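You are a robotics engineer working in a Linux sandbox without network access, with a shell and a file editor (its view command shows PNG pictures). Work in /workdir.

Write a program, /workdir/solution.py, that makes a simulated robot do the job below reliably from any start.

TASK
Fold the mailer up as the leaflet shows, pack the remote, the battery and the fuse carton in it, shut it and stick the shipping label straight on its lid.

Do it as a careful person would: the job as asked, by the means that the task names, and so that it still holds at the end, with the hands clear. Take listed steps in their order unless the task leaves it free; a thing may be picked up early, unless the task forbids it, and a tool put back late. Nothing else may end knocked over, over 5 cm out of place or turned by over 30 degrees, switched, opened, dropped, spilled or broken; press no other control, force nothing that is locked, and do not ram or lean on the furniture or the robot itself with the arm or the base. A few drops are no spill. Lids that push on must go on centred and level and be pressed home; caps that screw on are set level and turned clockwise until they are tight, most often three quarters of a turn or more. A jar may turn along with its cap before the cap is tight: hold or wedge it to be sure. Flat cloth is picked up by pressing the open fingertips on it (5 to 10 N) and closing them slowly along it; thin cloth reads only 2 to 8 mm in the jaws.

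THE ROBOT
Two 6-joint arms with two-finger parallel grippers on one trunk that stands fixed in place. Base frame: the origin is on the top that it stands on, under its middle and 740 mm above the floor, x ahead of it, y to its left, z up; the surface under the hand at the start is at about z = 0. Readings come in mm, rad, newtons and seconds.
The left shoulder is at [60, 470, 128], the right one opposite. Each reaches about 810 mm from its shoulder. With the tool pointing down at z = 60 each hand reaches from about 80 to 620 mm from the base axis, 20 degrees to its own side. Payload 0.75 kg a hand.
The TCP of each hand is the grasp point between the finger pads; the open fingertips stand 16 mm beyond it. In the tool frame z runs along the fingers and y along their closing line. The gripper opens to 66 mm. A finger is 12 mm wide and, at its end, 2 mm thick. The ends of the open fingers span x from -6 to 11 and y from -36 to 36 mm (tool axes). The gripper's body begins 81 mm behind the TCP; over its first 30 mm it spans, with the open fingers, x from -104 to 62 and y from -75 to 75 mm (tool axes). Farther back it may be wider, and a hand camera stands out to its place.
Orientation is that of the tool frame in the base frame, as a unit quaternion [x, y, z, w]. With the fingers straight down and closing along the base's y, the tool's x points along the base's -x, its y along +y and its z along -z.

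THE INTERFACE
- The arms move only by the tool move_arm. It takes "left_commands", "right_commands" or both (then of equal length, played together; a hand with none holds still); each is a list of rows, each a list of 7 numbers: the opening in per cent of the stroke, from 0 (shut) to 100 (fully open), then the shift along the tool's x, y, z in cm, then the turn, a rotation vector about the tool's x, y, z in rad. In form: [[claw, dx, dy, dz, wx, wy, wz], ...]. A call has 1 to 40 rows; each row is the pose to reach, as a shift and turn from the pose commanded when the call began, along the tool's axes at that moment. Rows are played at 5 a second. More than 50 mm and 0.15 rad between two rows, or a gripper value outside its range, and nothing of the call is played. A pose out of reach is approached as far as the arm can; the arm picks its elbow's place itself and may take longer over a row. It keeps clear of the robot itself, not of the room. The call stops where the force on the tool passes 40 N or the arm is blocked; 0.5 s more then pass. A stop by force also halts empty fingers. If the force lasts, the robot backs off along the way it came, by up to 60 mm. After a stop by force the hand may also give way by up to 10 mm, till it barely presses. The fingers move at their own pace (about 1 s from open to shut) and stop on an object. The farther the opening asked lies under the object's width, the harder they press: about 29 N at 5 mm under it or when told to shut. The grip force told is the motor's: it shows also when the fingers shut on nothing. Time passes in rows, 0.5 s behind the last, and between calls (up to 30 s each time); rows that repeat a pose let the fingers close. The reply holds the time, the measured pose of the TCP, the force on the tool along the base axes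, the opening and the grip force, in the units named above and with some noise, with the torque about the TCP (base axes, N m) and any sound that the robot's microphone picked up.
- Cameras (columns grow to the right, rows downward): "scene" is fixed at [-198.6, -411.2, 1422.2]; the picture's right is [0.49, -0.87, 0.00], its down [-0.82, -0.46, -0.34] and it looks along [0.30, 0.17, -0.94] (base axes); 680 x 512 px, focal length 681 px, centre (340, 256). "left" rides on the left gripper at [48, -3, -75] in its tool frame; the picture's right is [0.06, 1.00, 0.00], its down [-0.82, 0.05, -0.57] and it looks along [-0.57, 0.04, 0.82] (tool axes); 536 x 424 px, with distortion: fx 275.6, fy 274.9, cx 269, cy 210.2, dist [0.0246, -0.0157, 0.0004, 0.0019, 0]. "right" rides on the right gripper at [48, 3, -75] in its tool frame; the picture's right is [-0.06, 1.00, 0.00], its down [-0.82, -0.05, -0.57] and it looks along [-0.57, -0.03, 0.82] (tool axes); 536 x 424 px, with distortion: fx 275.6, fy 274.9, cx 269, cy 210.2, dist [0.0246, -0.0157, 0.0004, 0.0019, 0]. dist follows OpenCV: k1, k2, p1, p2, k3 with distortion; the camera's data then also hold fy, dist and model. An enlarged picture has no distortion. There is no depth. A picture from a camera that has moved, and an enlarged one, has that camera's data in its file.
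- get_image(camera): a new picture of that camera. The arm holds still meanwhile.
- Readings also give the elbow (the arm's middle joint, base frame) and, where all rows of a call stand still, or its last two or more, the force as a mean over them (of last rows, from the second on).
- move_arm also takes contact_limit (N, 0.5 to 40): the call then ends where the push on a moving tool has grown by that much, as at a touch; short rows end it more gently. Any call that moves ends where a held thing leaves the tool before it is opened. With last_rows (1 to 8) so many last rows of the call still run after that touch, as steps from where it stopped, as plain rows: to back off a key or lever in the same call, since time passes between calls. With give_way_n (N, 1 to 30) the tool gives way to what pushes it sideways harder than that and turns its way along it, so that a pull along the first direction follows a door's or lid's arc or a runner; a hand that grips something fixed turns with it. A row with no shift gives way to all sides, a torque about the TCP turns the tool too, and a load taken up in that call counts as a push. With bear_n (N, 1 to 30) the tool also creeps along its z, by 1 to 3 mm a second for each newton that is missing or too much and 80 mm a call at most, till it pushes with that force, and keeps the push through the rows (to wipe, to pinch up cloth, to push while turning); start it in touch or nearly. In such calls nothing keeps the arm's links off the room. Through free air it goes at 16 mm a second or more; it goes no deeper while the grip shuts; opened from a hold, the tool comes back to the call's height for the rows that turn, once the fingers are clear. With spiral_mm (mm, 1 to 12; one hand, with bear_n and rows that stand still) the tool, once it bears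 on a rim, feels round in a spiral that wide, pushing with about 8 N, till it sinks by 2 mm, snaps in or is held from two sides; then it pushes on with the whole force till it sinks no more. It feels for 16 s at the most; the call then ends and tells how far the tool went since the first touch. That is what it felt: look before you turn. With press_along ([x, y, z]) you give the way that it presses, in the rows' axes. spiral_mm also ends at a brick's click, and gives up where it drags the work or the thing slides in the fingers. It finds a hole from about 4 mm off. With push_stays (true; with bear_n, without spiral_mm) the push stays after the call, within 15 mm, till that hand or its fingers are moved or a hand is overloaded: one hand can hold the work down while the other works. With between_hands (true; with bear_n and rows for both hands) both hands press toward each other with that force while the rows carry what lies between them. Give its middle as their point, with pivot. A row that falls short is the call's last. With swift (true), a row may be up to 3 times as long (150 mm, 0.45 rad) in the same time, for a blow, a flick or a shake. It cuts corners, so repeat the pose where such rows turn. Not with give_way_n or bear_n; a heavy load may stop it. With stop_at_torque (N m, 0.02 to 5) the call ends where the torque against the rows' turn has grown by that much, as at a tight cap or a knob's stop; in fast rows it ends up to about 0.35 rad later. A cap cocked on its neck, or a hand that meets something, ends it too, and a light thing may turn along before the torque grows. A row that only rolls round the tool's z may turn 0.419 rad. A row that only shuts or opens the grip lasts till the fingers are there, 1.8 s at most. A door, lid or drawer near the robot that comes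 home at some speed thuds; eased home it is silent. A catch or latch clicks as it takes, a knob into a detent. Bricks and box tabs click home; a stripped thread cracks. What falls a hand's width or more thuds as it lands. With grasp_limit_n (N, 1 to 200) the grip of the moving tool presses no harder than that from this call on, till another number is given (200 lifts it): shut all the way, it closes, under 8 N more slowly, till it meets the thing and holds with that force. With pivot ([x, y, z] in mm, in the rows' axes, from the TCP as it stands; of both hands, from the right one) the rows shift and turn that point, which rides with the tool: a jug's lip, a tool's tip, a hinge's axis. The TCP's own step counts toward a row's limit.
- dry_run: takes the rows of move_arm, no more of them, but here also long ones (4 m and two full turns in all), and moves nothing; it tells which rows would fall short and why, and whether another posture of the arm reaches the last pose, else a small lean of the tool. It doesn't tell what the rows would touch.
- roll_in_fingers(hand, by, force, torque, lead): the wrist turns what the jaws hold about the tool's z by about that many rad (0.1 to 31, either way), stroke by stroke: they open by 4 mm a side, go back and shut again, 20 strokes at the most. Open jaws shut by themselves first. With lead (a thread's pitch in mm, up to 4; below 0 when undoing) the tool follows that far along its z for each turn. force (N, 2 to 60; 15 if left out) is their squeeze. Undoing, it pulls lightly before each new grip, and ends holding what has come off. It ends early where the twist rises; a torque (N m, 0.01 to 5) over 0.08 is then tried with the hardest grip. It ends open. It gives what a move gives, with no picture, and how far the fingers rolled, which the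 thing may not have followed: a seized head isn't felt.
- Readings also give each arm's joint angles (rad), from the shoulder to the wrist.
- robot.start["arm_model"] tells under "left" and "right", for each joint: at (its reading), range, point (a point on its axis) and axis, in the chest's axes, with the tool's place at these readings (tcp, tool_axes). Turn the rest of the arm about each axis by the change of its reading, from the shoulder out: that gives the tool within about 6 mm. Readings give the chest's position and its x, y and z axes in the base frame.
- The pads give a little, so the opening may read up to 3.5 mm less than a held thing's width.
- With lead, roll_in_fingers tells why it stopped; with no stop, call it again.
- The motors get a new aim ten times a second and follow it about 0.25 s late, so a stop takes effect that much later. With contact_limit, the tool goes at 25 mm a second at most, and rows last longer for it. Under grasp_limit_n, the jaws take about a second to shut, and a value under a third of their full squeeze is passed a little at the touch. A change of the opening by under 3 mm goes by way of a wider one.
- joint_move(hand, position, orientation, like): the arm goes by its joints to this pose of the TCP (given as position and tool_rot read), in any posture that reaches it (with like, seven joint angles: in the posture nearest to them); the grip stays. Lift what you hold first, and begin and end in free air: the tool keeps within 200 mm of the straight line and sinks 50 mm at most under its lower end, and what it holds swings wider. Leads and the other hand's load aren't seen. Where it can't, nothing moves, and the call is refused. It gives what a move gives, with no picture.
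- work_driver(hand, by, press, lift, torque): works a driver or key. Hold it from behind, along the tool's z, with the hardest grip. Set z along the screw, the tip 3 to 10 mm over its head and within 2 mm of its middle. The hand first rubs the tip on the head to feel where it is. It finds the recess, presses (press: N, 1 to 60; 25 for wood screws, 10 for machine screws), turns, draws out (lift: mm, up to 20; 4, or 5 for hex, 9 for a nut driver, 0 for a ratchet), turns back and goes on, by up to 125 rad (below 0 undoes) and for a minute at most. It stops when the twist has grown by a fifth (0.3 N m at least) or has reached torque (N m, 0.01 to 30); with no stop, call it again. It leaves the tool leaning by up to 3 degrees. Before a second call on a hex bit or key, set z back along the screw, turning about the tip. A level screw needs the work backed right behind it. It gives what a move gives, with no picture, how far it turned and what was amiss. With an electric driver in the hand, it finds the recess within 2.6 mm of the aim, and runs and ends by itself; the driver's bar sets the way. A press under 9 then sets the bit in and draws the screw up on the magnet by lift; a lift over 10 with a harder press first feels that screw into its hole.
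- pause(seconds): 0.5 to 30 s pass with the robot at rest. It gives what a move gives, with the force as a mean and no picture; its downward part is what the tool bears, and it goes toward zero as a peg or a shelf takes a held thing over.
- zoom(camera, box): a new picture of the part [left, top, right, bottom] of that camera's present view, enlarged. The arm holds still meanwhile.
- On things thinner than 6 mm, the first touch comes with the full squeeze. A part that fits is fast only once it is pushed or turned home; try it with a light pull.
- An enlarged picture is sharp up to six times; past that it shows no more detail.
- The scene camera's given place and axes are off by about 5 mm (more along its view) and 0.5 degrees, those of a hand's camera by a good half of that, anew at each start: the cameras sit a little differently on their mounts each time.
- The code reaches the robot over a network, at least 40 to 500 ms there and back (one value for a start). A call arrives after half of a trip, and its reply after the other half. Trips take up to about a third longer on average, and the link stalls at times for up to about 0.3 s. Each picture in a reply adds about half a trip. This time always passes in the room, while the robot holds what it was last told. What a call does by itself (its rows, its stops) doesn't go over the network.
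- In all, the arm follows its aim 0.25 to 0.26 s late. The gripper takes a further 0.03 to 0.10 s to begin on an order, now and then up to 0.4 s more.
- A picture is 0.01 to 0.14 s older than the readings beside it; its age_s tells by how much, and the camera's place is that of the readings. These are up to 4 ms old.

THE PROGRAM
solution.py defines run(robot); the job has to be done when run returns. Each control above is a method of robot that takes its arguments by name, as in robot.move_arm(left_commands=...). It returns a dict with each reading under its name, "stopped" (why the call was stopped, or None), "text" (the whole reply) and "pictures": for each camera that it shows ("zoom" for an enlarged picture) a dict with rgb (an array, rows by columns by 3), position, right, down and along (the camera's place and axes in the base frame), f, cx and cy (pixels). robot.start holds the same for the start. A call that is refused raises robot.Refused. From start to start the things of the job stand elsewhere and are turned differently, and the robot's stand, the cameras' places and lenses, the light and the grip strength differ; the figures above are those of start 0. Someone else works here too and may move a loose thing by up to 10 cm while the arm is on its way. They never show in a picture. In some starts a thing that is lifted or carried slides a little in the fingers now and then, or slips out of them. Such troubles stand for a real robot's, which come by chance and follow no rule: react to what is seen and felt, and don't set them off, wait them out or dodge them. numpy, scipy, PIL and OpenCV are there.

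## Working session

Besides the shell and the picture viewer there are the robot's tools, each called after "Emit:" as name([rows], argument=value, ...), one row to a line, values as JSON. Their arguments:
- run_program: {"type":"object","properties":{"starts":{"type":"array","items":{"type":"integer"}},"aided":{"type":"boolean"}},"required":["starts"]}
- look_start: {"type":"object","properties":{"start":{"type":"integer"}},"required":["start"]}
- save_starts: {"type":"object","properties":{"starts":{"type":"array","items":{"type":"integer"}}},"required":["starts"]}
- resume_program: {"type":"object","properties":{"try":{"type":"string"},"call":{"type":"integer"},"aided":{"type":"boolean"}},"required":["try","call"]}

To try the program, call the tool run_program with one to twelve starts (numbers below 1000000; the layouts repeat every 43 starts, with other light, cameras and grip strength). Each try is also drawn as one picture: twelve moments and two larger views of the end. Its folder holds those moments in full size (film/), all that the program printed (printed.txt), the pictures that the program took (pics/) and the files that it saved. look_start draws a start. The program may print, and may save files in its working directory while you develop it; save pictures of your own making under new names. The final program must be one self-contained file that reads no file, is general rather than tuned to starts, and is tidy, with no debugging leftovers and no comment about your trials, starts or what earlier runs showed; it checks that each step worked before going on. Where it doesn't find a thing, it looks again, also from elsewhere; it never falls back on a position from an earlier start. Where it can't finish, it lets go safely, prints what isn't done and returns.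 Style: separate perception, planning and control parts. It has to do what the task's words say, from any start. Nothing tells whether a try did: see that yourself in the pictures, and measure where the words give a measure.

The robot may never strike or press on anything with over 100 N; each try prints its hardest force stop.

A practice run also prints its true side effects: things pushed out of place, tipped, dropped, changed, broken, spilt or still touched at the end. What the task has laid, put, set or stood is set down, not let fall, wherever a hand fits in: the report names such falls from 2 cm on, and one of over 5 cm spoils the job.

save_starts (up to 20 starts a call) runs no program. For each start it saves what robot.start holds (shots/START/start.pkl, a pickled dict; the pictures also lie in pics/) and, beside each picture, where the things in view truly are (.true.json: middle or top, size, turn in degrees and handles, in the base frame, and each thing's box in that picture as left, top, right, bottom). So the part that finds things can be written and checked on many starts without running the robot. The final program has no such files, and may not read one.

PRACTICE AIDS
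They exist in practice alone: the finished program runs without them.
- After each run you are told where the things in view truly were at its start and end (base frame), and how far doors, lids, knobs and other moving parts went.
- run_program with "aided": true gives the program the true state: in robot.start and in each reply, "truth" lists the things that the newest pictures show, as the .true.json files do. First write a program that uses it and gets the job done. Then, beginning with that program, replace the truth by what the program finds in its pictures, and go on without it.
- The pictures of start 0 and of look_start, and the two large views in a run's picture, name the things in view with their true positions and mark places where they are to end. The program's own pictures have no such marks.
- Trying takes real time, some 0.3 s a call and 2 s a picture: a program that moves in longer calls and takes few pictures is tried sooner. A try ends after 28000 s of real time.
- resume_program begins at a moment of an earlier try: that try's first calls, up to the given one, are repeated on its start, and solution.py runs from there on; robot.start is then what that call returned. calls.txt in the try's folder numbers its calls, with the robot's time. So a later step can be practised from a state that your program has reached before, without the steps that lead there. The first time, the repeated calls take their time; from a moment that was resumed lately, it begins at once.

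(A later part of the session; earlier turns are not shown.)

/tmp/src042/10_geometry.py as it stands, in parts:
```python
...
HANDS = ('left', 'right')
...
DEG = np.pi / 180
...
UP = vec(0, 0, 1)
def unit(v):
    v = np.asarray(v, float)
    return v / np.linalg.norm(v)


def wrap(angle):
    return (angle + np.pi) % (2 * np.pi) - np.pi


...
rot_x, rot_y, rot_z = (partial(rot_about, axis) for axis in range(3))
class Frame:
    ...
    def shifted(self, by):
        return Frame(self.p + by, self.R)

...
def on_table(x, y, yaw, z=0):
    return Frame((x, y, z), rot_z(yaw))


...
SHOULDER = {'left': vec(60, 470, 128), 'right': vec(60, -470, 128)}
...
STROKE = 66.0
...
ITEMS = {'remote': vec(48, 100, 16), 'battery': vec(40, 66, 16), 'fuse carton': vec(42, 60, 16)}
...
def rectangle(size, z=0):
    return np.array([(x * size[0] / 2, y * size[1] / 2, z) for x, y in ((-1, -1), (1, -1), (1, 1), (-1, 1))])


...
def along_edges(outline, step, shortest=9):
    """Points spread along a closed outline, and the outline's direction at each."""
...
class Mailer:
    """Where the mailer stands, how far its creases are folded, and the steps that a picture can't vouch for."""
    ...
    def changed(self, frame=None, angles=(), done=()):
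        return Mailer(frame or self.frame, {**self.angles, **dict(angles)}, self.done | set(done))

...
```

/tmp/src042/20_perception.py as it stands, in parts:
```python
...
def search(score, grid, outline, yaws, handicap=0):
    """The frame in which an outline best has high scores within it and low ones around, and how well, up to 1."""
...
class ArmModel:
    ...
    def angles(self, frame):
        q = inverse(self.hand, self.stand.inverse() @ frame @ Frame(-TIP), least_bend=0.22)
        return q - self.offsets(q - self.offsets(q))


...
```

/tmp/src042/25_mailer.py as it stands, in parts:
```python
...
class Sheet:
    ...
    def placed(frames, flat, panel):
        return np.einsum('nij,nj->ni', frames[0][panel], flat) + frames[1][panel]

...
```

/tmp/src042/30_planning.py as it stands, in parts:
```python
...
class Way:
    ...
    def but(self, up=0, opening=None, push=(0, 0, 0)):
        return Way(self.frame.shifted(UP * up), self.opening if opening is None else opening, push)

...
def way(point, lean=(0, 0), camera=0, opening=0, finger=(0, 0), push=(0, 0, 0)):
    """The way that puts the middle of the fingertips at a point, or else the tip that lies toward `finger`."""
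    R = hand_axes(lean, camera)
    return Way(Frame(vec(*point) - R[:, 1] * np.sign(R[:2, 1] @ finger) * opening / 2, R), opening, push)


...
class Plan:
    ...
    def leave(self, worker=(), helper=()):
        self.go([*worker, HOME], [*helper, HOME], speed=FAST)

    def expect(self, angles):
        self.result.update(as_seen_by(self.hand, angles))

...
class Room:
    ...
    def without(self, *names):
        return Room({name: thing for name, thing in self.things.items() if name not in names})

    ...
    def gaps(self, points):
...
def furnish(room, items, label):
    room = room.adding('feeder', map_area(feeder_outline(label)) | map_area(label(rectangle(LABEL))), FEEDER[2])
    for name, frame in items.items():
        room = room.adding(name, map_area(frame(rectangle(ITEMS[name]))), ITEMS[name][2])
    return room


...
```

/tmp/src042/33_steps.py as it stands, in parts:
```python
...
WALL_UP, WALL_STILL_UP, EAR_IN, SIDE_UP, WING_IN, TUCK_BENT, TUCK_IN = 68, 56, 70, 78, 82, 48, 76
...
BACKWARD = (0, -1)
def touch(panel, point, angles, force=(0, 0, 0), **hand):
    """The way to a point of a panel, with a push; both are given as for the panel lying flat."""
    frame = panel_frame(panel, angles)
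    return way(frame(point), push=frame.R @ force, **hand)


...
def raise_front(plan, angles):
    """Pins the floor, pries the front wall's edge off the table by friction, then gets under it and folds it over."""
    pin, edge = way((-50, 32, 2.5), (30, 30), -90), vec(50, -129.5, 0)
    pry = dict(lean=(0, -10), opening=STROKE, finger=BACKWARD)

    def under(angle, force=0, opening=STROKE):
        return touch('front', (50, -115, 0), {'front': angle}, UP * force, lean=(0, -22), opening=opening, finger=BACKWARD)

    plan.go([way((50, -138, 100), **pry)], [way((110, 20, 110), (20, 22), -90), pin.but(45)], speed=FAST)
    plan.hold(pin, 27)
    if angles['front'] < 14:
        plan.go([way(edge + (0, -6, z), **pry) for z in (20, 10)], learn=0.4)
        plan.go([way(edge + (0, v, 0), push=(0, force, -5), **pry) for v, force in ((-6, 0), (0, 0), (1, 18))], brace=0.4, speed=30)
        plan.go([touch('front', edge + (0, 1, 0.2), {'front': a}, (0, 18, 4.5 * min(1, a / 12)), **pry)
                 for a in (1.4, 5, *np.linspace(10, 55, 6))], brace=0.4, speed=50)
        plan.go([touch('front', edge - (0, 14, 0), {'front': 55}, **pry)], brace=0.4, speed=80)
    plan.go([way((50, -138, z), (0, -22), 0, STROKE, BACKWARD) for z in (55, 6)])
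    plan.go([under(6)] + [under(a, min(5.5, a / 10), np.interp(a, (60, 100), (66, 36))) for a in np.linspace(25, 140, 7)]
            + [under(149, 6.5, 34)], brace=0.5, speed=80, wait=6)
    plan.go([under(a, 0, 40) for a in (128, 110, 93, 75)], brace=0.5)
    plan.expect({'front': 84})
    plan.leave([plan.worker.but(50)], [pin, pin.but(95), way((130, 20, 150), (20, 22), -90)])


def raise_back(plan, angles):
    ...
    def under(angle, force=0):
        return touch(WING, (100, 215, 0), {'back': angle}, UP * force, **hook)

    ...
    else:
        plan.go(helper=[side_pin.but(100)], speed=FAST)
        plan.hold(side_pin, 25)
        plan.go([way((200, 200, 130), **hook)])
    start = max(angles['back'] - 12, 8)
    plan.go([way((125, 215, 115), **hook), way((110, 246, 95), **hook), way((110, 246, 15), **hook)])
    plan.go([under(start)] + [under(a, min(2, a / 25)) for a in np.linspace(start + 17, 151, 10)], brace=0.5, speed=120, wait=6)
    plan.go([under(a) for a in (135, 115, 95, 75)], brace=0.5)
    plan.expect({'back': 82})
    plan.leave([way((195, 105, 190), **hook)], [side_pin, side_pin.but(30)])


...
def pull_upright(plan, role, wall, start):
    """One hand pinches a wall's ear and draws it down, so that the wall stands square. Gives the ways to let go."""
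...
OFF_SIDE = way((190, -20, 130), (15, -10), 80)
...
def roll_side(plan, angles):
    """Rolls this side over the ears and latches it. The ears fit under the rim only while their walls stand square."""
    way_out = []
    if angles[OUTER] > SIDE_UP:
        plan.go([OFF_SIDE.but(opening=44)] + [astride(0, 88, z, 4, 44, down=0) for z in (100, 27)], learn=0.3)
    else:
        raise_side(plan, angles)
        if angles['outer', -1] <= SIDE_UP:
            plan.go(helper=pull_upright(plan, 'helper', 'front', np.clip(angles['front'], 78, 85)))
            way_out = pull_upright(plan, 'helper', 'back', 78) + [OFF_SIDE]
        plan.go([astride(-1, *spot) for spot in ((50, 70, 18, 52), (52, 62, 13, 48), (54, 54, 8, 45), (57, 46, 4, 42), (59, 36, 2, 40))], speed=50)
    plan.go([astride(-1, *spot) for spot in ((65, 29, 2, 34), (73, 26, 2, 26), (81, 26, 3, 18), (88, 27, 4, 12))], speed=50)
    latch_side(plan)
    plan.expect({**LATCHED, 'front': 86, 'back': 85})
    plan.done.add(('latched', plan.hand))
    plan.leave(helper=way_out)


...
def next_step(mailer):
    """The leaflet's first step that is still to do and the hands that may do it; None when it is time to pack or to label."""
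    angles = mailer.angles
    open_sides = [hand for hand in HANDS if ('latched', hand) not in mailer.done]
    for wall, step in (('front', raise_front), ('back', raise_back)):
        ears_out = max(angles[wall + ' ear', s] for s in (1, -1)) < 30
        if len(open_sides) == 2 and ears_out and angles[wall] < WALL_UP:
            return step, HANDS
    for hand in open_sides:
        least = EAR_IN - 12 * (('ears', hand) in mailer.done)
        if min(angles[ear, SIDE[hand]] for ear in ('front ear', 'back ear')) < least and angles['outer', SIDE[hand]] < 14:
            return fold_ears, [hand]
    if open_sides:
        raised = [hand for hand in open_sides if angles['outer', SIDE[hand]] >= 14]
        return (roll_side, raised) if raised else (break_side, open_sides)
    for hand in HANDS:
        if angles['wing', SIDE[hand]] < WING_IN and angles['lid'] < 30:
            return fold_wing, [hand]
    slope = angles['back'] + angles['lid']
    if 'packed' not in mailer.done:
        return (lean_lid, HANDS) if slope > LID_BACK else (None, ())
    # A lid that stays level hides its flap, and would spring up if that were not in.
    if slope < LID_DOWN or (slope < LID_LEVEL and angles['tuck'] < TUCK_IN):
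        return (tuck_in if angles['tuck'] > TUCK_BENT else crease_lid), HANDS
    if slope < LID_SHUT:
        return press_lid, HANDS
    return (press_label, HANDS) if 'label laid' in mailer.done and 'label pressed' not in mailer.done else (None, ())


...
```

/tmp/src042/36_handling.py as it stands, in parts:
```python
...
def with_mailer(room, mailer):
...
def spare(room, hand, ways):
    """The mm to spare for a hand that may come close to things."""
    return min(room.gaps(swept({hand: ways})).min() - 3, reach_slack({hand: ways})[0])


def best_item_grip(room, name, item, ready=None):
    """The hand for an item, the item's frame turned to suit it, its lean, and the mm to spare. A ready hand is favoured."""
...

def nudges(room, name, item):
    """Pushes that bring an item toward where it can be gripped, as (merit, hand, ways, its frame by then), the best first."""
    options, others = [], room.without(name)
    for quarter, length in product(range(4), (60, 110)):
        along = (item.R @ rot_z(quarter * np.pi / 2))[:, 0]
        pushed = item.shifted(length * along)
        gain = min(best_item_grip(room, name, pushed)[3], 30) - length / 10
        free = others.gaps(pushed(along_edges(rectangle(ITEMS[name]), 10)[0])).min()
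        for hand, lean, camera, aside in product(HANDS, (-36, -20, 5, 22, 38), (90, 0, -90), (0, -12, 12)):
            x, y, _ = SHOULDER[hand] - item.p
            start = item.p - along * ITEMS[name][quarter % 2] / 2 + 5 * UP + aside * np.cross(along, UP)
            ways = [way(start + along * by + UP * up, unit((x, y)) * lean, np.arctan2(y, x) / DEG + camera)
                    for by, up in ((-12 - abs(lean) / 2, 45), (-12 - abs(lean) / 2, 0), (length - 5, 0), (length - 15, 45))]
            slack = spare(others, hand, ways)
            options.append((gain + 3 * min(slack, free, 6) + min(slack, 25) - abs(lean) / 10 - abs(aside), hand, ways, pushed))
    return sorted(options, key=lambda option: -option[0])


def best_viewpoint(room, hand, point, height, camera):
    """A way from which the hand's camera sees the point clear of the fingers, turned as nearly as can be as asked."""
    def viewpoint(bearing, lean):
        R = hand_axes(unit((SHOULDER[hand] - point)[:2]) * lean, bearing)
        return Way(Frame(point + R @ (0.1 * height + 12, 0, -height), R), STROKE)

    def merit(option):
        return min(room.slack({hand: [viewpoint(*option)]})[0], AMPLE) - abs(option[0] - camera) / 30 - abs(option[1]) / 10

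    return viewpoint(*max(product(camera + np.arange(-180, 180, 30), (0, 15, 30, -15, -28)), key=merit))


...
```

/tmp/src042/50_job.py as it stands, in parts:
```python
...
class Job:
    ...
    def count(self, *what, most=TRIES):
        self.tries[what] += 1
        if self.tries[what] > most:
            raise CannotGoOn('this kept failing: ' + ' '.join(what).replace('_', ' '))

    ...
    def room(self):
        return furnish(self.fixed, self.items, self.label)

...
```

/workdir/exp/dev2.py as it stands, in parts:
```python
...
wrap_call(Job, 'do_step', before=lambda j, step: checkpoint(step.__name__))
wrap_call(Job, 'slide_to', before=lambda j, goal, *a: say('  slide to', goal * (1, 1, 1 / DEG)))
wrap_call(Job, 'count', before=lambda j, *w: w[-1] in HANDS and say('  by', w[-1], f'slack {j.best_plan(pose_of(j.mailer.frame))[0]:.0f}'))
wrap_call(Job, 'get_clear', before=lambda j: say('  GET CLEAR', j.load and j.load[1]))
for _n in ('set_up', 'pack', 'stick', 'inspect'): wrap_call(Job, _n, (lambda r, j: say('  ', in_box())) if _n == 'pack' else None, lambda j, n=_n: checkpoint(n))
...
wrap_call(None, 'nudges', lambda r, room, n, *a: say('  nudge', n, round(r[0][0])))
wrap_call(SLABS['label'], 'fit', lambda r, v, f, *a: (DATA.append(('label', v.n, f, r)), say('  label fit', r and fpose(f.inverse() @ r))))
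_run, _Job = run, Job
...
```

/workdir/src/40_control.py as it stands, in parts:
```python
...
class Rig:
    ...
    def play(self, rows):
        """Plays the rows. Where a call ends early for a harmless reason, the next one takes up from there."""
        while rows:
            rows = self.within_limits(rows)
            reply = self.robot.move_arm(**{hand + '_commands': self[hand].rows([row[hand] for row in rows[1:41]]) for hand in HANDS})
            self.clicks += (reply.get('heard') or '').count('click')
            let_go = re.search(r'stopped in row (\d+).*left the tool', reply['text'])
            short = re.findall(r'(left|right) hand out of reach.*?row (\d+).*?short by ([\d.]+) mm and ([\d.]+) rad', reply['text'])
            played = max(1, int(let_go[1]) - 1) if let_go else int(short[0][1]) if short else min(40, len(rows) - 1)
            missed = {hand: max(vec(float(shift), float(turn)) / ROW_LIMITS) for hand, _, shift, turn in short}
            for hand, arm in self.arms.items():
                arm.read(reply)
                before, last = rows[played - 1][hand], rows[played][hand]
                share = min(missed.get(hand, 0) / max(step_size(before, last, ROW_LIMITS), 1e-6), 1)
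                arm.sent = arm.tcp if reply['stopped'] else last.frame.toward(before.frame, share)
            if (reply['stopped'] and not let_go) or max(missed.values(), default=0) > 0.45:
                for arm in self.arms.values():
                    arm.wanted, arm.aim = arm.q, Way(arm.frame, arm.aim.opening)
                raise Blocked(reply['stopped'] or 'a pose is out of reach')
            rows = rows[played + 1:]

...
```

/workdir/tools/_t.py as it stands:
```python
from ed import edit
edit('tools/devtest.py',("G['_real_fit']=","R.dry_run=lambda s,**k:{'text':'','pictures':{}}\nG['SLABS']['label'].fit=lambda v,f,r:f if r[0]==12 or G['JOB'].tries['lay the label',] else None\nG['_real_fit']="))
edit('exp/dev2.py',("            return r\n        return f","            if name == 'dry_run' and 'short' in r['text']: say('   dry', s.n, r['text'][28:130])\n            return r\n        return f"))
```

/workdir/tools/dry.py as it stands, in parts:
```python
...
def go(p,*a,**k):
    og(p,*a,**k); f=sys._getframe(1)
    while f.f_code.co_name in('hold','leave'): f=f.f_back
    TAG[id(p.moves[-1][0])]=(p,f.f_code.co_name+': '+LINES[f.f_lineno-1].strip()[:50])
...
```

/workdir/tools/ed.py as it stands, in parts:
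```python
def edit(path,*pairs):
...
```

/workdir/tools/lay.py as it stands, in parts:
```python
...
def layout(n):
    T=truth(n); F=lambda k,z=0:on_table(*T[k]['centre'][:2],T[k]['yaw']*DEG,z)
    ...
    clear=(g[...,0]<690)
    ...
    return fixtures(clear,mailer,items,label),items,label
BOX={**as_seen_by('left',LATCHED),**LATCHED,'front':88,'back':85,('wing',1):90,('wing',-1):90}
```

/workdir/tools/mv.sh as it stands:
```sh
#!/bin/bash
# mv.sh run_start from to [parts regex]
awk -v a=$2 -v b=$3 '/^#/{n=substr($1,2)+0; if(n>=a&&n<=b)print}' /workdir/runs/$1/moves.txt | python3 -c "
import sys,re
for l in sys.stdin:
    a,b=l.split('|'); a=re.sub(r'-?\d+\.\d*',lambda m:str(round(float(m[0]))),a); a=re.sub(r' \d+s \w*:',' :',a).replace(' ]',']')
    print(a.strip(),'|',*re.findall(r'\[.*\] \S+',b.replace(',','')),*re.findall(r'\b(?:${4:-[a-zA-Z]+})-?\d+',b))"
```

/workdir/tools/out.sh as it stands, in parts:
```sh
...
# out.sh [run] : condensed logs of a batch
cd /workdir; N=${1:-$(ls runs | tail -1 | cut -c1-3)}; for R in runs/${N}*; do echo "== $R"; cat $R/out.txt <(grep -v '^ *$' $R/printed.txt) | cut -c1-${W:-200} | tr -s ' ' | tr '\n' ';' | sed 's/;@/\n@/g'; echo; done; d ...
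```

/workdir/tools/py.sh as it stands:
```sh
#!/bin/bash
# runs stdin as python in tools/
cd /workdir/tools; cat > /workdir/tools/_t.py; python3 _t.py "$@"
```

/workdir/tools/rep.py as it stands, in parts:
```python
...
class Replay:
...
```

```bash
cd /workdir; tools/py.sh <<'E'
from ed import edit
edit('src/33_steps.py',
("""    def under(angle, force=0, opening=STROKE):
        return touch('front', (50, -115, 0), {'front': angle}, UP * force, lean=(0, -22), opening=opening, finger=BACKWARD)
""","""    def under(angle, force=0, opening=STROKE, out=56):
        return touch('front', (50, -59 - out, 0), {'front': angle}, UP * force, lean=(0, -22), opening=opening, finger=BACKWARD)
"""),
("""    plan.go([way((50, -138, z), (0, -22), 0, STROKE, BACKWARD) for z in (55, 6)])
    plan.go([under(6)] + [under(a, min(5.5, a / 10), np.interp(a, (60, 100), (66, 36))) for a in np.linspace(25, 140, 7)]
            + [under(149, 6.5, 34)], brace=0.5, speed=80, wait=6)
""","""    start, plan.pin = max(angles['front'] - 18, 6), pin.but(push=-22 * UP)
    plan.go([under(start - 2.5, out=79).but(up) for up in (50, 0)], brace=0.5)
    rising = [under(a, min(5.5, a / 10), np.interp(a, (60, 100), (66, 36))) for a in np.linspace(25, 140, 7) if a > start]
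    plan.go([under(start), *rising, under(149, 6.5, 34)], brace=0.5, speed=80, wait=6)
"""),
("""    plan.expect({'front': 84})
    plan.leave([plan.worker.but(50)]""","""    plan.expect({'front': 84})
    plan.done.add(('raised', 'front'))
    plan.leave([plan.worker.but(50)]"""),
("""    plan.expect({'back': 82})
""","""    plan.expect({'back': 82})
    plan.done.add(('raised', 'back'))
"""),
("""ears_out and angles[wall] < WALL_UP:""","""ears_out and (angles[wall] < WALL_UP or ('raised', wall) not in mailer.done):"""),
("""            plan.go(helper=pull_upright(plan, 'helper', 'front', np.clip(angles['front'], 78, 85)))
            way_out = pull_upright(plan, 'helper', 'back', 78) + [OFF_SIDE]
""","""            steadier, weaker = ('front', 'back') if angles['front'] > angles['back'] - 3 else ('back', 'front')
            plan.go(helper=pull_upright(plan, 'helper', steadier, np.clip(angles[steadier], 78, 85)))
            way_out = pull_upright(plan, 'helper', weaker, 78) + [OFF_SIDE]
"""))
edit('src/36_handling.py',
("def nudges(room, name, item):","def best_viewpoint",'''def pushes(name, item, hand, quarter, length):
    """Ways in which shut fingers push an item along one of its axes, each with how much it is to be avoided."""
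    along, (x, y, _) = (item.R @ rot_z(quarter * np.pi / 2))[:, 0], SHOULDER[hand] - item.p
    for lean, camera, aside in product((-36, -20, 5, 22, 38), (90, 0, -90), (0, -12, 12)):
        start = item.p - along * ITEMS[name][quarter % 2] / 2 + 5 * UP + aside * np.cross(along, UP)
        yield ([way(start + along * by + UP * up, unit((x, y)) * lean, np.arctan2(y, x) / DEG + camera)
                for by, up in ((-12 - abs(lean) / 2, 45), (-12 - abs(lean) / 2, 0), (length - 5, 0), (length - 15, 45))],
               abs(lean) / 10 + abs(aside))


def tugs(name, item, quarter, length):
    """As pushes, for pinching an item by one end and drawing it along."""
    (width, long, _), end = ITEMS[name], 2 - quarter
    for lean, camera in product((15, 35), (90, -90)) if quarter % 2 else ():
        yield ([way((0, end * (long / 2 - 11 + by), 7 + up), (0, end * lean), camera, width + wider).placed(item)
                for by, up, wider in ((0, 45, 14), (0, 0, 14), *[(0, 0, -5)] * 4, (length, 0, -5), *[(length, 0, 14)] * 4, (length, 45, 14))],
               lean / 10)


def nudges(room, name, item):
    """Moves that bring an item toward where it can be gripped, as (merit, hand, ways, its frame by then), the best first."""
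    options, others = [], room.without(name)
    for quarter, length in product(range(4), (60, 110)):
        moved = item.shifted(length * (item.R @ rot_z(quarter * np.pi / 2))[:, 0])
        gain = min(best_item_grip(room, name, moved)[3], 30) - length / 10
        free = others.gaps(moved(along_edges(rectangle(ITEMS[name]), 10)[0])).min()
        for hand in HANDS:
            for ways, drawback in (*pushes(name, item, hand, quarter, length), *tugs(name, item, quarter, length)):
                slack = spare(others, hand, ways)
                options.append((gain + 3 * min(slack, free, 6) + min(slack, 25) - drawback, hand, ways, moved))
    return sorted(options, key=lambda option: -option[0])


'''))
E
./mk.sh; cat tools/lay.py; sed -n 1,40p tools/dry.py
```

```text
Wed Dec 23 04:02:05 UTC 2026
from rep import *
from layouts import truth
def layout(n):
    T=truth(n); F=lambda k,z=0:on_table(*T[k]['centre'][:2],T[k]['yaw']*DEG,z)
    mailer=Mailer(F('mailer')); items={k:F(k) for k in ITEMS}; label=F('shipping label',75); g=map_grid(0)
    clear=(g[...,0]<690)
    if 'leaflet' in T: clear&=~map_area(F('leaflet')(rectangle(T['leaflet']['size'])))
    return fixtures(clear,mailer,items,label),items,label
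BOX={**as_seen_by('left',LATCHED),**LATCHED,'front':88,'back':85,('wing',1):90,('wing',-1):90}
"""plays src on a perfect robot with true things; reports moves, clearances and joint limits.  dry.py [-v] starts"""
import sys,os,pickle,time,glob,json,traceback,numpy as np
V='-v' in sys.argv
src=''.join(open(f).read() for f in sorted(glob.glob('/workdir/src/*.py'))); exec(compile(src,'solution.py','exec')); LINES=src.splitlines()
np.set_printoptions(precision=0,suppress=True,linewidth=200)
def truth(n):
    T={}
    for f in sorted(glob.glob(f'/workdir/shots/{n}/pics/*.true.json')):
        d=json.load(open(f))
        for t in (d if isinstance(d,list) else d['things']): T[t['name']]=t
    return T
class Solid:
    def __init__(s,c,step=14): s.faces=np.unique(ConvexHull(c).equations.round(4),axis=0); s.points=wire(np.array(c,float),step)
    def gap(s,p): return (p@s.faces[:,:3].T+s.faces[:,3]).max(1).min()
GS=[Solid(g) for g in GRIPPER]; FS={s:Solid(FINGER*(1,s,1)) for s in(1,-1)}
PS={n:Solid([(u,v,z) for u,v in p[3] for z in(0,CARD)],8) for n,p in PANELS.items()}
def parts(w): return [(w.frame,s) for s in GS]+[(w.frame@Frame((0,s*w.opening/2,0)),f) for s,f in FS.items()]
def gapb(A,B):
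    g=[]
    for a,b in((A,B),(B,A)):
        p=np.concatenate([f(s.points) for f,s in a]); g+=[s.gap(f.local(p)) for f,s in b]
    return min(g)
class Fake:
    class Refused(Exception): pass
    def __init__(s,n): s.start=pickle.load(open(f'/workdir/shots/{n}/start.pkl','rb')); s.t=0; s.n=0
    def move_arm(s,**k):
        s.t+=len(k['left_commands'])/5+.8; s.n+=1; r=dict(s.start); r['stopped']=None; r['text']='time_s'; r['heard']='click, click'
        for h in HANDS:
            a=job.rig[h]; F=forward(h,a.wanted); r[h+'_position']=F.p; r[h+'_tool_rot']=Rotation.from_matrix(F.R).as_quat(); r[h+'_width']=a.aim.opening+2
        return r
Fake.dry_run=lambda s,**k:{'text':''} if max(map(len,k.values()))<=40 else 1/0
trace=[]; oc=Arm.command
def command(a,w): r=oc(a,w); trace.append((a.hand,w,a.wanted)); return r
Arm.command=command
om=Rig.move; moving=set()
def move(rig,ways,*a,**k):
    trace.clear(); om(rig,ways,*a,**k); o=''
    if not trace: return
    P={h:[(w,q) for hh,w,q in trace if hh==h] for h in HANDS}
    g=min([gapb(parts(a),parts(b)) for (a,_),(b,_) in list(zip(*P.values()))[::-2] if np.linalg.norm(a.frame.p-b.frame.p)<330]+[99])
```

```bash
cd /workdir; tools/py.sh <<'E'
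from lay import *
fixed,items,label=layout(13)
m=Mailer(on_table(312,30,-83*DEG)).changed(None,{**BOX,'lid':-20})
def show(name,it):
    room=with_mailer(furnish(fixed,{name:it},label),m)
    g=best_item_grip(room,name,it)
    if g[3]>=0: return None
    o=nudges(room,name,it); b=o[0]
    return f"{name[:3]} r{np.linalg.norm((it.p-SHOULDER['left'])[:2]):.0f} rel{wrap(2*(it.yaw-np.arctan2(*(it.p-SHOULDER['left'])[1::-1])))/2/DEG:.0f} grip{g[3]:.0f} merit{b[0]:.0f} {'tug' if len(b[2])>4 else 'push'} slack{spare(room.without(name),b[1],b[2]):.0f} then{best_item_grip(room,name,b[3])[3]:.0f}"
print(show('battery',items['battery']))
rng=np.random.default_rng(0); n=0
while n<24:
    name=list(ITEMS)[n%3]; r=rng.uniform(120,190); b=rng.uniform(-100,0)*DEG
    it=on_table(60+r*np.cos(b),470+r*np.sin(b),rng.uniform(-3,3))
    if np.linalg.norm((it(along_edges(rectangle(ITEMS[name]),10)[0])-SHOULDER['left'])[:,:2],axis=1).min()<100: continue
    s=show(name,it)
    if s: print(s); n+=1
E
```

```text
bat r138 rel45 grip-10 merit54 tug slack20 then26
rem r154 rel-20 grip-17 merit58 tug slack25 then55
bat r145 rel-18 grip-24 merit53 push slack20 then49
fus r137 rel41 grip-11 merit45 tug slack12 then66
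rem r127 rel4 grip-46 merit46 push slack23 then20
bat r151 rel5 grip-32 merit58 push slack36 then35
fus r150 rel28 grip-8 merit56 push slack18 then31
rem r158 rel24 grip-4 merit64 tug slack32 then32
bat r144 rel37 grip-0 merit58 tug slack20 then30
fus r159 rel-15 grip-14 merit58 push slack33 then54
rem r148 rel32 grip-9 merit64 tug slack30 then31
bat r178 rel-8 grip-1 merit60 push slack26 then56
fus r142 rel18 grip-26 merit54 push slack20 then47
rem r148 rel30 grip-11 merit63 tug slack28 then29
bat r160 rel13 grip-15 merit58 push slack39 then52
fus r160 rel19 grip-9 merit62 push slack30 then28
rem r152 rel-31 grip-6 merit65 tug slack25 then34
bat r178 rel2 grip-3 merit60 push slack35 then38
fus r143 rel-74 grip-0 merit64 tug slack36 then45
rem r169 rel4 grip-17 merit60 push slack28 then40
bat r157 rel10 grip-20 merit58 push slack36 then45
fus r133 rel36 grip-18 merit37 tug slack5 then59
rem r167 rel5 grip-15 merit60 push slack34 then46
bat r159 rel-8 grip-19 merit58 push slack40 then42
fus r148 rel-34 grip-4 merit55 tug slack17 then31
```

```bash
cd /workdir; sed -i 's|               abs(lean) / 10 + abs(aside))|               10 + abs(lean) / 10 + abs(aside))|' src/36_handling.py; cat > tools/sum.sh <<'E'
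#!/bin/bash
# sum.sh run : one paragraph per start
for d in /workdir/runs/$1_*; do echo -n "$(basename $d): "; python3 - $d <<'P'
import sys,re
o=[]
for l in open(sys.argv[1]+'/out.txt'):
    if l[0]=='@': o.append(''.join(w[:2] for w in l.split()[1].split('_')))
    elif 'slide to' in l: o.append('>')
    elif 'park' in l: o.append('P')
    elif 'nudge' in l: o.append('NUDGE')
    elif 'NONE' in l: o.append('NONE')
    elif 'GET CLEAR' in l: o.append('CLEAR')
    elif '>>' in l: o.append('['+l.split()[1]+':'+('force' if 'passed its' in l else 'left' if 'left the tool' in l else 'reach' if 'out of reach' in l else 'c'*l.count('click') if 'click' in l else l[10:60])+']')
    elif 'doubt' in l: o.append(re.search('doubt\S*',l)[0])
    elif l.startswith('END'): o.append('\n    '+re.sub(r' +',' ',l.strip()[4:]))
print(*o)
P
done
E
chmod +x tools/sum.sh; tools/sum.sh 042 | grep -v '^042_start185'
```

```text
042_start172: seup > P P rafr raba foea foea brsi rosi [171:cc] brsi rosi [204:cc] fowi fowi > leli pa > crli tuin tuin prli st [368:reach] prla in 
    948s real 2066s F86 B85 L97 T82 oR90 rR95 iR85 beR90 feR90 wR89 oL90 rL95 iL85 beL90 feL90 wL92 | rem[-51 7 11] -0 t0 bat[60 4 11] 5 t0 fus[ 6 -0 11] -0 t0 shi[15 5 72] -179 t2
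042_start174: seup > P P rafr raba foea foea brsi rosi [171:cc] brsi rosi [204:cc] fowi fowi > leli pa > crli tuin tuin prli st prla in 
    924s real 1996s F85 B84 L98 T80 oR90 rR86 iR94 beR90 feR90 wR89 oL90 rL87 iL93 beL90 feL90 wL93 | rem[-51 7 11] -180 t0 bat[57 -1 11] 1 t0 fus[ 5 1 11] -180 t0 shi[15 17 72] 3 t2
    882s real 1859s F89 B83 L-20 T-7 oR90 rR81 iR99 beR90 feR90 wR88 oL90 rL83 iL97 beL90 feL90 wL94 | rem[-51 7 11] -0 t0 bat[-428 -71 8] -62 t0 fus[-364 57 8] 151 t0 shi[ 295 -176 75] -41 t0
042_start189: seup > P P rafr raba foea foea brsi rosi [163:cc] brsi rosi [196:cc] fowi fowi leli pa > crli tuin tuin prli st prla in 
    910s real 2004s F87 B85 L97 T82 oR90 rR95 iR85 beR90 feR90 wR89 oL90 rL83 iL96 beL90 feL90 wL92 | rem[-51 7 11] 0 t0 bat[57 5 11] 3 t0 fus[ 5 2 11] 0 t0 shi[12 13 72] 0 t2
042_start198: seup > P P rafr raba > foea foea > NUDGE P P brsi rosi > [240:cc] brsi rosi [273:cc] fowi fowi > leli pa > crli tuin tuin prli st doubt0.03 prla doubt0.03 in 
    1103s real 2307s F86 B85 L97 T82 oR90 rR94 iR86 beR90 feR90 wR89 oL90 rL93 iL86 beL90 feL90 wL95 | rem[-51 6 11] 179 t0 bat[55 3 11] 1 t0 fus[ 4 2 11] 0 t0 shi[15 5 72] -180 t2
042_start205: seup > P P P rafr raba foea foea brsi rosi [180:cc] brsi rosi [213:cc] fowi fowi leli pa > crli tuin tuin prli st prla in 
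    929s real 1981s F84 B84 L98 T81 oR90 rR84 iR95 beR90 feR90 wR90 oL90 rL90 iL90 beL90 feL90 wL94 | rem[-51 8 11] 0 t0 bat[54 1 11] -180 t0 fus[ 5 -0 11] -180 t0 shi[16 5 71] 179 t2
042_start209: seup > P P rafr raba foea > foea > brsi rosi [194:cc] brsi rosi [227:cc] fowi > fowi > leli pa > crli tuin tuin prli st prla in 
    1021s real 2187s F89 B85 L97 T82 oR90 rR86 iR94 beR90 feR90 wR89 oL90 rL94 iL85 beL90 feL90 wL94 | rem[-57 7 11] -1 t0 bat[54 1 11] 179 t0 fus[-0 4 11] 0 t0 shi[12 18 72] 0 t2
042_start216: seup > P P P NUDGE NUDGE P P rafr raba foea foea brsi rosi [235:cc] brsi rosi [268:cc] fowi fowi leli pa > crli tuin tuin prli st prla in 
    1156s real 2323s F89 B85 L97 T82 oR90 rR95 iR85 beR90 feR90 wR89 oL90 rL82 iL97 beL90 feL90 wL93 | rem[-55 7 11] 179 t0 bat[55 6 11] -179 t0 fus[ 2 2 11] -0 t0 shi[17 15 72] -0 t2
042_start235: seup > P P rafr raba foea foea brsi rosi [163:cc] brsi rosi [196:cc] fowi fowi leli pa > [255:left] crli tuin prli st prla in 
    911s real 1958s F88 B85 L97 T82 oR90 rR95 iR85 beR90 feR90 wR89 oL90 rL86 iL94 beL90 feL90 wL94 | rem[-52 7 11] 180 t0 bat[56 5 11] 1 t0 fus[ 6 3 11] 180 t0 shi[ 13 -15 71] -0 t2
042_start236: seup > P P rafr raba foea foea > brsi rosi [174:cc] brsi rosi [207:cc] fowi fowi leli pa > crli tuin doubt0.03 prli doubt0.03 st doubt0.03 prla doubt0.03 in 
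    852s real 1824s F87 B85 L97 T82 oR90 rR95 iR85 beR90 feR90 wR89 oL90 rL84 iL96 beL90 feL90 wL94 | rem[-57 7 11] -180 t0 bat[52 5 11] -1 t0 fus[-0 5 11] 179 t0 shi[14 17 72] -1 t1
042_start244: seup > P rafr raba foea foea brsi rosi [153:cc] brsi > rosi [198:cc] fowi fowi leli pa > crli tuin prli st prla in 
    969s real 2051s F86 B84 L98 T81 oR90 rR83 iR96 beR90 feR90 wR90 oL90 rL90 iL89 beL90 feL90 wL97 | rem[-51 6 11] 179 t0 bat[54 1 11] -179 t0 fus[ 4 -1 11] 0 t0 shi[19 17 72] 0 t2
042_start249: seup > P rafr [64:force] raba P foea foea > brsi rosi rosi [211:left] rosi [244:force] rosi CLEAR 
    593s real 1325s F76 B77 L6 beR78 feR79 oL88 rL26 iL74 beL80 feL82 | rem[-237 206 8] -37 t0 bat[-315 -127 8] -121 t0 fus[-333 91 8] -155 t0 shi[313 1 75] -41 t0<stdin>:11: SyntaxWarning: invalid escape sequence '\S'
<stdin>:11: SyntaxWarning: invalid escape sequence '\S'
<stdin>:11: SyntaxWarning: invalid escape sequence '\S'
<stdin>:11: SyntaxWarning: invalid escape sequence '\S'
<stdin>:11: SyntaxWarning: invalid escape sequence '\S'
<stdin>:11: SyntaxWarning: invalid escape sequence '\S'
<stdin>:11: SyntaxWarning: invalid escape sequence '\S'
<stdin>:11: SyntaxWarning: invalid escape sequence '\S'
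<stdin>:11: SyntaxWarning: invalid escape sequence '\S'
<stdin>:11: SyntaxWarning: invalid escape sequence '\S'
<stdin>:11: SyntaxWarning: invalid escape sequence '\S'
<stdin>:11: SyntaxWarning: invalid escape sequence '\S'
```

```bash
cd /workdir; sed -i "s/re.search('doubt/re.search(r'doubt/" tools/sum.sh; for s in 172 174 189 198 205 209 216 235 236 244; do echo -n "$s: "; sed -n '/crease_lid/,$p' runs/042_start$s/out.txt | grep -v -e '^  by' -e END -e dry | sed -E 's/^  #[0-9]+ [0-9]+s \([^)]*\) //; s/  label fit/fit/; s/d\(-?0,-?0,-?0\.[0-9]\)//' | cut -c1-90| tr '\n' '|' ; echo; done
```

```text
172: @320 crease_lid|d(3,-0,-0.2) F92 L40 T60|@334 tuck_in| L51 T60|@342 tuck_in| F86 L78 T93 wL88 ERR(-0,-0,-0.0) wL-5|@350 press_lid| L97 T83 wL76 ERR(0,0,-0.1) wL-17|@359 stick|fit None|fit None|fit (-2,2,-2.3)|  #362 saw label err(1,-0,-0.3)|  label (-1, ('right', (50, -65, 0), 1))|   >> 368 ["right hand out of reach, approached as far as the arm can: row 6 (row 6: the a|fit (0,3,0.1)|d(-0,1,0.3) wR77 ERR(-0,0,0.2) wR-12 wL-17|fit (-0,-2,-0.5)|@386 press_label|d(1,0,-0.1) wR97 ERR(0,-0,-0.0) wR8 wL-14|@396 inspect|fit (-1,-2,-0.6)|
174: @323 crease_lid| L40 T58|@337 tuck_in| L51 T58|@345 tuck_in| F86 L78 T93 wL98 ERR(-1,0,0.0) wL6|@353 press_lid| L98 T84 wR76 ERR(-1,0,-0.1) wR-13 wL6|@362 stick|fit None|fit None|fit (-3,-1,0.6)|  #365 saw label err(-2,3,0.6)|  label (8, ('right', (52, 45, 180), 0))|fit (0,-5,-2.3)|  ERR(-1,-0,-0.1) wR-11 wL6|fit (2,8,2.4)|@386 press_label|d(-1,0,0.1) T77 wR90 ERR(-1,0,-0.1) wL5|@396 inspect|fit (2,8,1.9)|
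189: @305 crease_lid| F92 L40 T58 wL89|@319 tuck_in|d(1,-0,-0.2) L48 T58|@327 tuck_in| L81 T92|@335 press_lid| L97 T76|@344 stick|fit None|fit None|fit (0,-2,2.8)|  #347 saw label err(-1,-1,0.0)|  label (6, ('right', (50, 65, 180), 0))|fit (-2,0,-0.4)| wR93|fit None|fit None|fit (-9,-1,7.9)|d(0,-1,-0.3) |fit (-2,6,-1.4)|@382 press_label| wL94|@392 inspect|fit (-2,6,-1.6)|
198: @394 crease_lid| L42 T59|@408 tuck_in| L51 T60 wL90 ERR(0,0,0.0) wL-5|@416 tuck_in| F86 L79 T91 wR82 ERR(0,0,-0.0) wR-8 wL-5|@424 press_lid|d(-1,-0,0.1) L98 T83 wR86|@433 stick|fit None|fit None|fit (-1,2,2.7)|  #436 saw label err(-0,0,-0.2)|  label (6, ('right', (52, -45, 0), 1))|fit (-1,-2,0.6)|d(1,-0,-0.0) wR77 ERR(0,0,0.0) wR-12 wL-5 doubt0.03|fit (1,-2,-1.1)|@459 press_label|d(1,-0,-0.2) T75 ERR(-0,0,-0.1) wR-13 wL-5 doubt0.03|@469 inspect|fit (0,-2,-1.2)|
205: @319 crease_lid| L44 T59|@333 tuck_in|d(-3,-0,-0.1) L51 T59|@341 tuck_in| F85 L75 T94 wL113 ERR(0,-0,-0.1) wL19|@349 press_lid| L98 T77 wL109 ERR(0,-0,0.1) wL15|@358 stick|fit None|fit None|fit (-1,2,2.6)|  #361 saw label err(-3,-1,-0.1)|  label (-5, ('right', (50, -65, 0), 1))|fit (-2,-1,0.1)| wR75 ERR(0,-0,0.1) wR-15 wL13|fit (1,-3,-1.5)|@384 press_label|  ERR(-0,-0,-0.2) wR-13 wL12|@394 inspect|fit (2,-3,-1.4)|
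209: @358 crease_lid|d(-1,0,0.2) L40 T59 wR87 wL90|@372 tuck_in| L52 T59 wL93|@380 tuck_in| F95 L81 T84 ERR(0,-0,-0.0) F6|@388 press_lid|d(1,-0,-0.1) F89 L97 T62 wR91|@397 stick|fit None|fit None|fit (1,-0,0.3)|  #400 saw label err(0,-0,0.4)|  label (-14, ('left', (60, 0, 180), 0))|fit (-0,7,-0.2)| |fit (-3,11,-0.9)|@421 press_label|d(1,-0,0.0) wR99 ERR(0,-0,-0.1) wR10|@431 inspect|fit (-3,11,-1.4)|
216: @379 crease_lid|d(1,-0,-0.2) L41 T61 wL91|@393 tuck_in|d(1,1,-0.3) L49 T61|@401 tuck_in|d(1,0,-0.0) F94 L82 T89|@409 press_lid| F91 L97 T83 wR77 wL94 ERR(0,-0,0.1) wR-12|@418 stick|fit None|fit None|fit (-1,1,3.4)|  #420 saw label err(-0,-0,0.7)|  label (14, ('right', (60, 0, 0), 0))|fit (0,5,0.6)| T80 wL98 ERR(0,-0,0.2) wR-13 wL5|fit (4,7,-2.4)|@441 press_label| T77 ERR(0,-0,0.1) wR-12 wL5|@451 inspect|fit (4,7,-2.2)|
235: @318 crease_lid|d(2,-1,-0.5) F91 L41 T61|@332 tuck_in| F94 L81 T83 ERR(-0,-1,-0.1) F6|@340 press_lid| F90 L97 T74|@349 stick|fit None|fit None|fit (2,1,0.2)|  #352 saw label err(-1,-1,0.4)|  label (14, ('right', (60, 0, 0), 0))|fit (2,1,0.2)|  #361 saw label err(-1,-1,0.4)|  label (14, ('right', (60, 0, 0), 0))|fit (5,3,2.4)| T70|fit (-3,-23,-1.5)|@382 press_label|d(-1,1,0.0) T66|@392 inspect|fit (-3,-23,-1.6)|
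236: @313 crease_lid|d(5,0,-0.2) L43 T61|@327 tuck_in| F94 L79 T83 wL115 ERR(-0,-0,-0.1) wL21 doubt0.03|@335 press_lid| F90 L97 ERR(-0,-0,-0.1) wL22 doubt0.03|@344 stick|fit None|fit None|fit (0,-0,0.8)|  #347 saw label err(-0,-1,-0.3)|  label (14, ('right', (60, 0, 0), 0))|fit (4,-0,-0.4)|d(1,-0,-0.2) wR76 ERR(0,-0,-0.2) wR-13 wL21 doubt0.03|fit (2,10,-1.5)|@368 press_label| T74 wR90 wL118 ERR(-0,0,-0.1) wL24 doubt0.03|@378 inspect|fit (1,10,-1.4)|
244: @308 crease_lid| F91 L44 T60 wL94|@322 tuck_in| F87 L81 T80 wL97|@330 press_lid| L98 wR77 ERR(0,-0,0.1) wR-13|@339 stick|fit None|fit None|fit (-1,-1,-1.2)|  #341 saw label err(-0,1,0.0)|  label (14, ('right', (60, 0, 0), 0))|fit (-3,-4,-0.1)|  ERR(0,-0,0.1) wR-13|fit (6,8,-1.8)|@362 press_label| T78 ERR(0,0,0.1) wR-13 wL-5|@372 inspect|fit (5,8,-1.7)|
```

View /workdir/runs/042_start235/film.png

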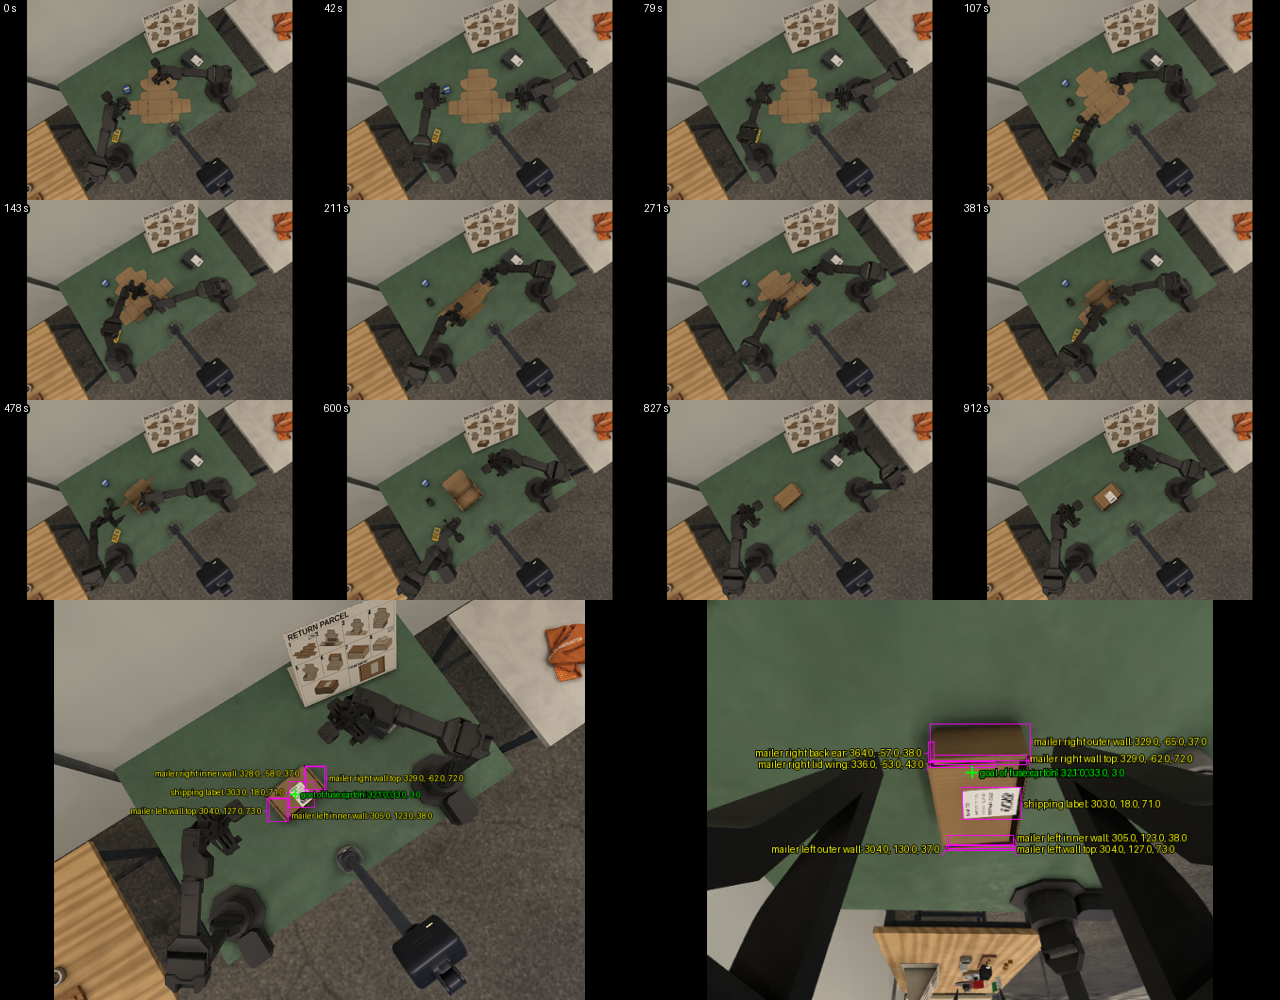

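```bash
cd /workdir; sed -n '/ stick/,/press_label/p' runs/042_start235/out.txt | cut -c1-150; tools/mv.sh 042_start235 352 381 'X' | cut -c1-110; tools/py.sh <<'E'
from rep import *
R=Replay('042_start235')
for n,name,k,r in R.log:
    if n>=350 and n<=383:
        for t in r.get('truth') or []:
            if t['name']=='shipping label': print(n,name,t['centre'],t['yaw'],t.get('tilt'))
E
tools/mv.sh 042_start172 334 350 'F|B|L|T'
```

```text
@349 stick
  label fit None
  label fit None
  label fit (2,1,0.2)
  #352 saw label err(-1,-1,0.4)
  label (14, ('right', (60, 0, 0), 0))
  label fit (2,1,0.2)
  #361 saw label err(-1,-1,0.4)
  label (14, ('right', (60, 0, 0), 0))
  label fit (5,3,2.4)
  #381 872s (316,29,-82.9) d(0,0,-0.1) T70
  label fit (-3,-23,-1.5)
@382 press_label
#354 :2263 r[468 -57 170] e[-2 -2 -4] F[-1 5 2] w60 | [316 32 2] -83
#355 :2264 r[467 -59 69] e[-4 -4 -6] F[-1 -1 4] w60 | [316 32 2] -83
#356 :1898 l[-228 10 263] e[0 -3 7] F[0 0 -3] w66 r[466 -60 170] e[-1 -2 0] F[0 1 -3] w65 | [316 32 2] -83
#357 :2052 r[465 -47 216] e[-2 -1 -4] F[0 -4 -4] w65 | [316 32 2] -83
#358 :1965 l[-230 14 250] e[0 -1 0] F[0 1 3] w66 r[230 14 249] e[0 -1 -1] F[3 -5 -3] w65 | [316 32 2] -83
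#359 :2046 r[488 -35 217] e[-2 0 -4] F[0 6 2] w65 | [316 32 2] -83
#360 :2047 r[489 -38 190] e[-2 -3 -5] F[0 1 3] w65 | [316 32 2] -83
#363 :2263 r[466 -52 163] e[-3 -1 -4] F[1 5 2] w60 | [316 32 2] -83
#364 :2264 r[465 -53 67] e[-4 -2 -1] F[-1 -5 12] w59 | [316 32 2] -83
#365 :2271 r[466 -50 81] e[-4 0 2] F[0 7 3] w24 | [316 32 2] -83
#366 :2272 r[463 -16 152] e[-2 -1 -4] F[2 -4 -3] w24 | [316 32 2] -83
#367 :2273 r[464 -16 203] e[-1 0 -3] F[0 1 -4] w24 | [316 32 2] -83
#368 :2279 r[19 -1 176] e[-1 -1 6] F[-3 3 2] w24 | [316 32 2] -83
#370 :2307 r[8 7 204] e[-1 0 -6] F[-2 0 3] w24 | [316 32 2] -83
#371 :1612 r[8 6 177] e[-1 -1 -4] F[0 0 3] w24 l[-68 10 103] e[0 2 2] F[-5 -3 0] w0 | [316 32 2] -83
#372 :1613 l[-67 9 84] e[1 1 2] F[0 2 2] w0 | [316 32 2] -83
#373 :1613 l[-67 9 72] e[1 2 2] F[-1 1 10] w0 | [316 32 2] -83
#374 :1631 r[9 4 127] e[0 0 -2] F[-1 1 2] w23 | [316 32 2] -83
#375 :1632 r[9 -8 79] e[0 2 1] F[-1 1 7] w23 | [316 32 2] -83
#376 :1633 r[10 -50 110] e[1 0 -6] F[0 1 -3] w24 | [316 32 2] -83
#377 :1635 r[8 -61 203] e[-1 -1 -6] F[-1 0 -3] w24 | [316 32 2] -83
#378 :1636 l[-200 -1 154] e[0 -1 4] F[4 4 3] w0 | [316 32 2] -83
#379 :1965 l[-230 14 252] e[0 -1 2] F[-3 -3 -4] w66 r[230 15 249] e[0 0 -1] F[-4 6 2] w66 | [316 32 2] -83
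350 move_arm [344.0, -436.0, 75.0] -75.0 0
351 move_arm [344.0, -436.0, 75.0] -75.0 0
352 get_image [344.0, -436.0, 75.0] -75.0 0
353 dry_run [344.0, -436.0, 75.0] -75.0 0
354 move_arm [344.0, -436.0, 75.0] -75.0 0
355 move_arm [344.0, -436.0, 75.0] -75.0 0
356 move_arm [344.0, -436.0, 75.0] -75.0 0
357 move_arm [344.0, -436.0, 75.0] -75.0 0
358 move_arm [344.0, -436.0, 75.0] -75.0 0
359 move_arm [344.0, -436.0, 75.0] -75.0 0
360 move_arm [344.0, -436.0, 75.0] -75.0 0
361 get_image [344.0, -436.0, 75.0] -75.0 0
362 dry_run [344.0, -436.0, 75.0] -75.0 0
363 move_arm [344.0, -436.0, 75.0] -75.0 0
364 move_arm [344.0, -436.0, 75.0] -75.0 0
365 move_arm [338.0, -436.0, 89.0] -74.0 87
366 move_arm [358.0, -432.0, 146.0] -75.0 89
367 move_arm [359.0, -432.0, 196.0] -74.0 90
368 move_arm [322.0, 9.0, 170.0] -11.0 87
369 get_image [321.0, 9.0, 170.0] -11.0 87
370 move_arm [328.0, 21.0, 202.0] -83.0 63
371 move_arm [328.0, 21.0, 175.0] -83.0 62
372 move_arm [327.0, 21.0, 175.0] -83.0 62
373 move_arm [327.0, 21.0, 176.0] -83.0 62
374 move_arm [325.0, 20.0, 126.0] -83.0 62
375 move_arm [320.0, 20.0, 88.0] -83.0 62
376 move_arm [302.0, 17.0, 71.0] -83.0 4
377 move_arm [302.0, 17.0, 71.0] -83.0 4
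378 move_arm [302.0, 17.0, 71.0] -83.0 4
379 move_arm [302.0, 17.0, 71.0] -83.0 4
380 get_image [302.0, 17.0, 71.0] -83.0 4
381 get_image [302.0, 17.0, 71.0] -83.0 4
382 move_arm [302.0, 17.0, 71.0] -83.0 4
383 move_arm [302.0, 17.0, 71.0] -83.0 4
#335 :1332 r[-61 -47 184] e[1 0 -1] F[7 -2 -3] w0 l[-126 -10 97] e[-1 0 0] F[0 0 3] w0 | [295 26 2] -91 F91 B85 L40 T60
#336 :1333 l[-95 -10 85] e[-2 0 0] F[-4 -4 1] w0 | [295 26 2] -91 F91 B85 L40 T60
#337 :1333 l[-94 -11 74] e[-1 -1 1] F[4 4 20] w0 | [295 26 2] -91 F91 B85 L40 T60
#338 :1398 r[-67 -62 77] e[-5 -10 9] F[-2 -10 10] w0 l[-94 -11 73] e[-1 -1 0] F[2 6 23] w0 | [295 26 2] -91 F91 B85 L64 T96
#339 :1400 r[-32 -96 108] e[-2 -1 -2] F[1 -1 -3] w0 l[-94 -11 73] e[-1 -1 0] F[1 5 24] w0 | [295 26 2] -91 F91 B85 L52 T60
#340 :1402 r[231 14 251] e[1 -1 1] F[3 -3 -3] w66 l[-228 16 250] e[2 0 0] F[0 1 -3] w66 | [295 26 2] -91 B85 L52 T60
#343 :1332 r[-61 -66 160] e[1 1 0] F[8 -3 -2] w0 l[-126 -11 96] e[-1 -1 -1] F[0 1 2] w0 | [295 26 2] -91 F91 B85 L52 T60
#344 :1333 l[-93 -11 86] e[0 -1 0] F[-4 -4 2] w0 | [295 26 2] -91 F91 B85 L52 T60
#345 :1333 l[-93 -11 73] e[0 -2 0] F[2 2 22] w0 | [295 26 2] -91 F91 B85 L52 T60
#346 :1398 r[-62 -49 71] e[0 2 3] F[-1 -4 7] w0 l[-93 -12 73] e[0 -2 0] F[3 4 22] w0 | [295 26 2] -91 F91 B85 L81 T102
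#347 :1400 r[-31 -96 106] e[-1 -1 -4] F[-1 0 -4] w0 l[-93 -12 73] e[0 -2 0] F[0 1 25] w0 | [295 26 2] -91 F86 B85 L78 T94
#348 :1402 r[231 15 252] e[0 0 2] F[3 -3 -3] w66 l[-229 16 250] e[1 1 0] F[0 0 -4] w66 | [295 26 2] -91 F85 B85 L78
```

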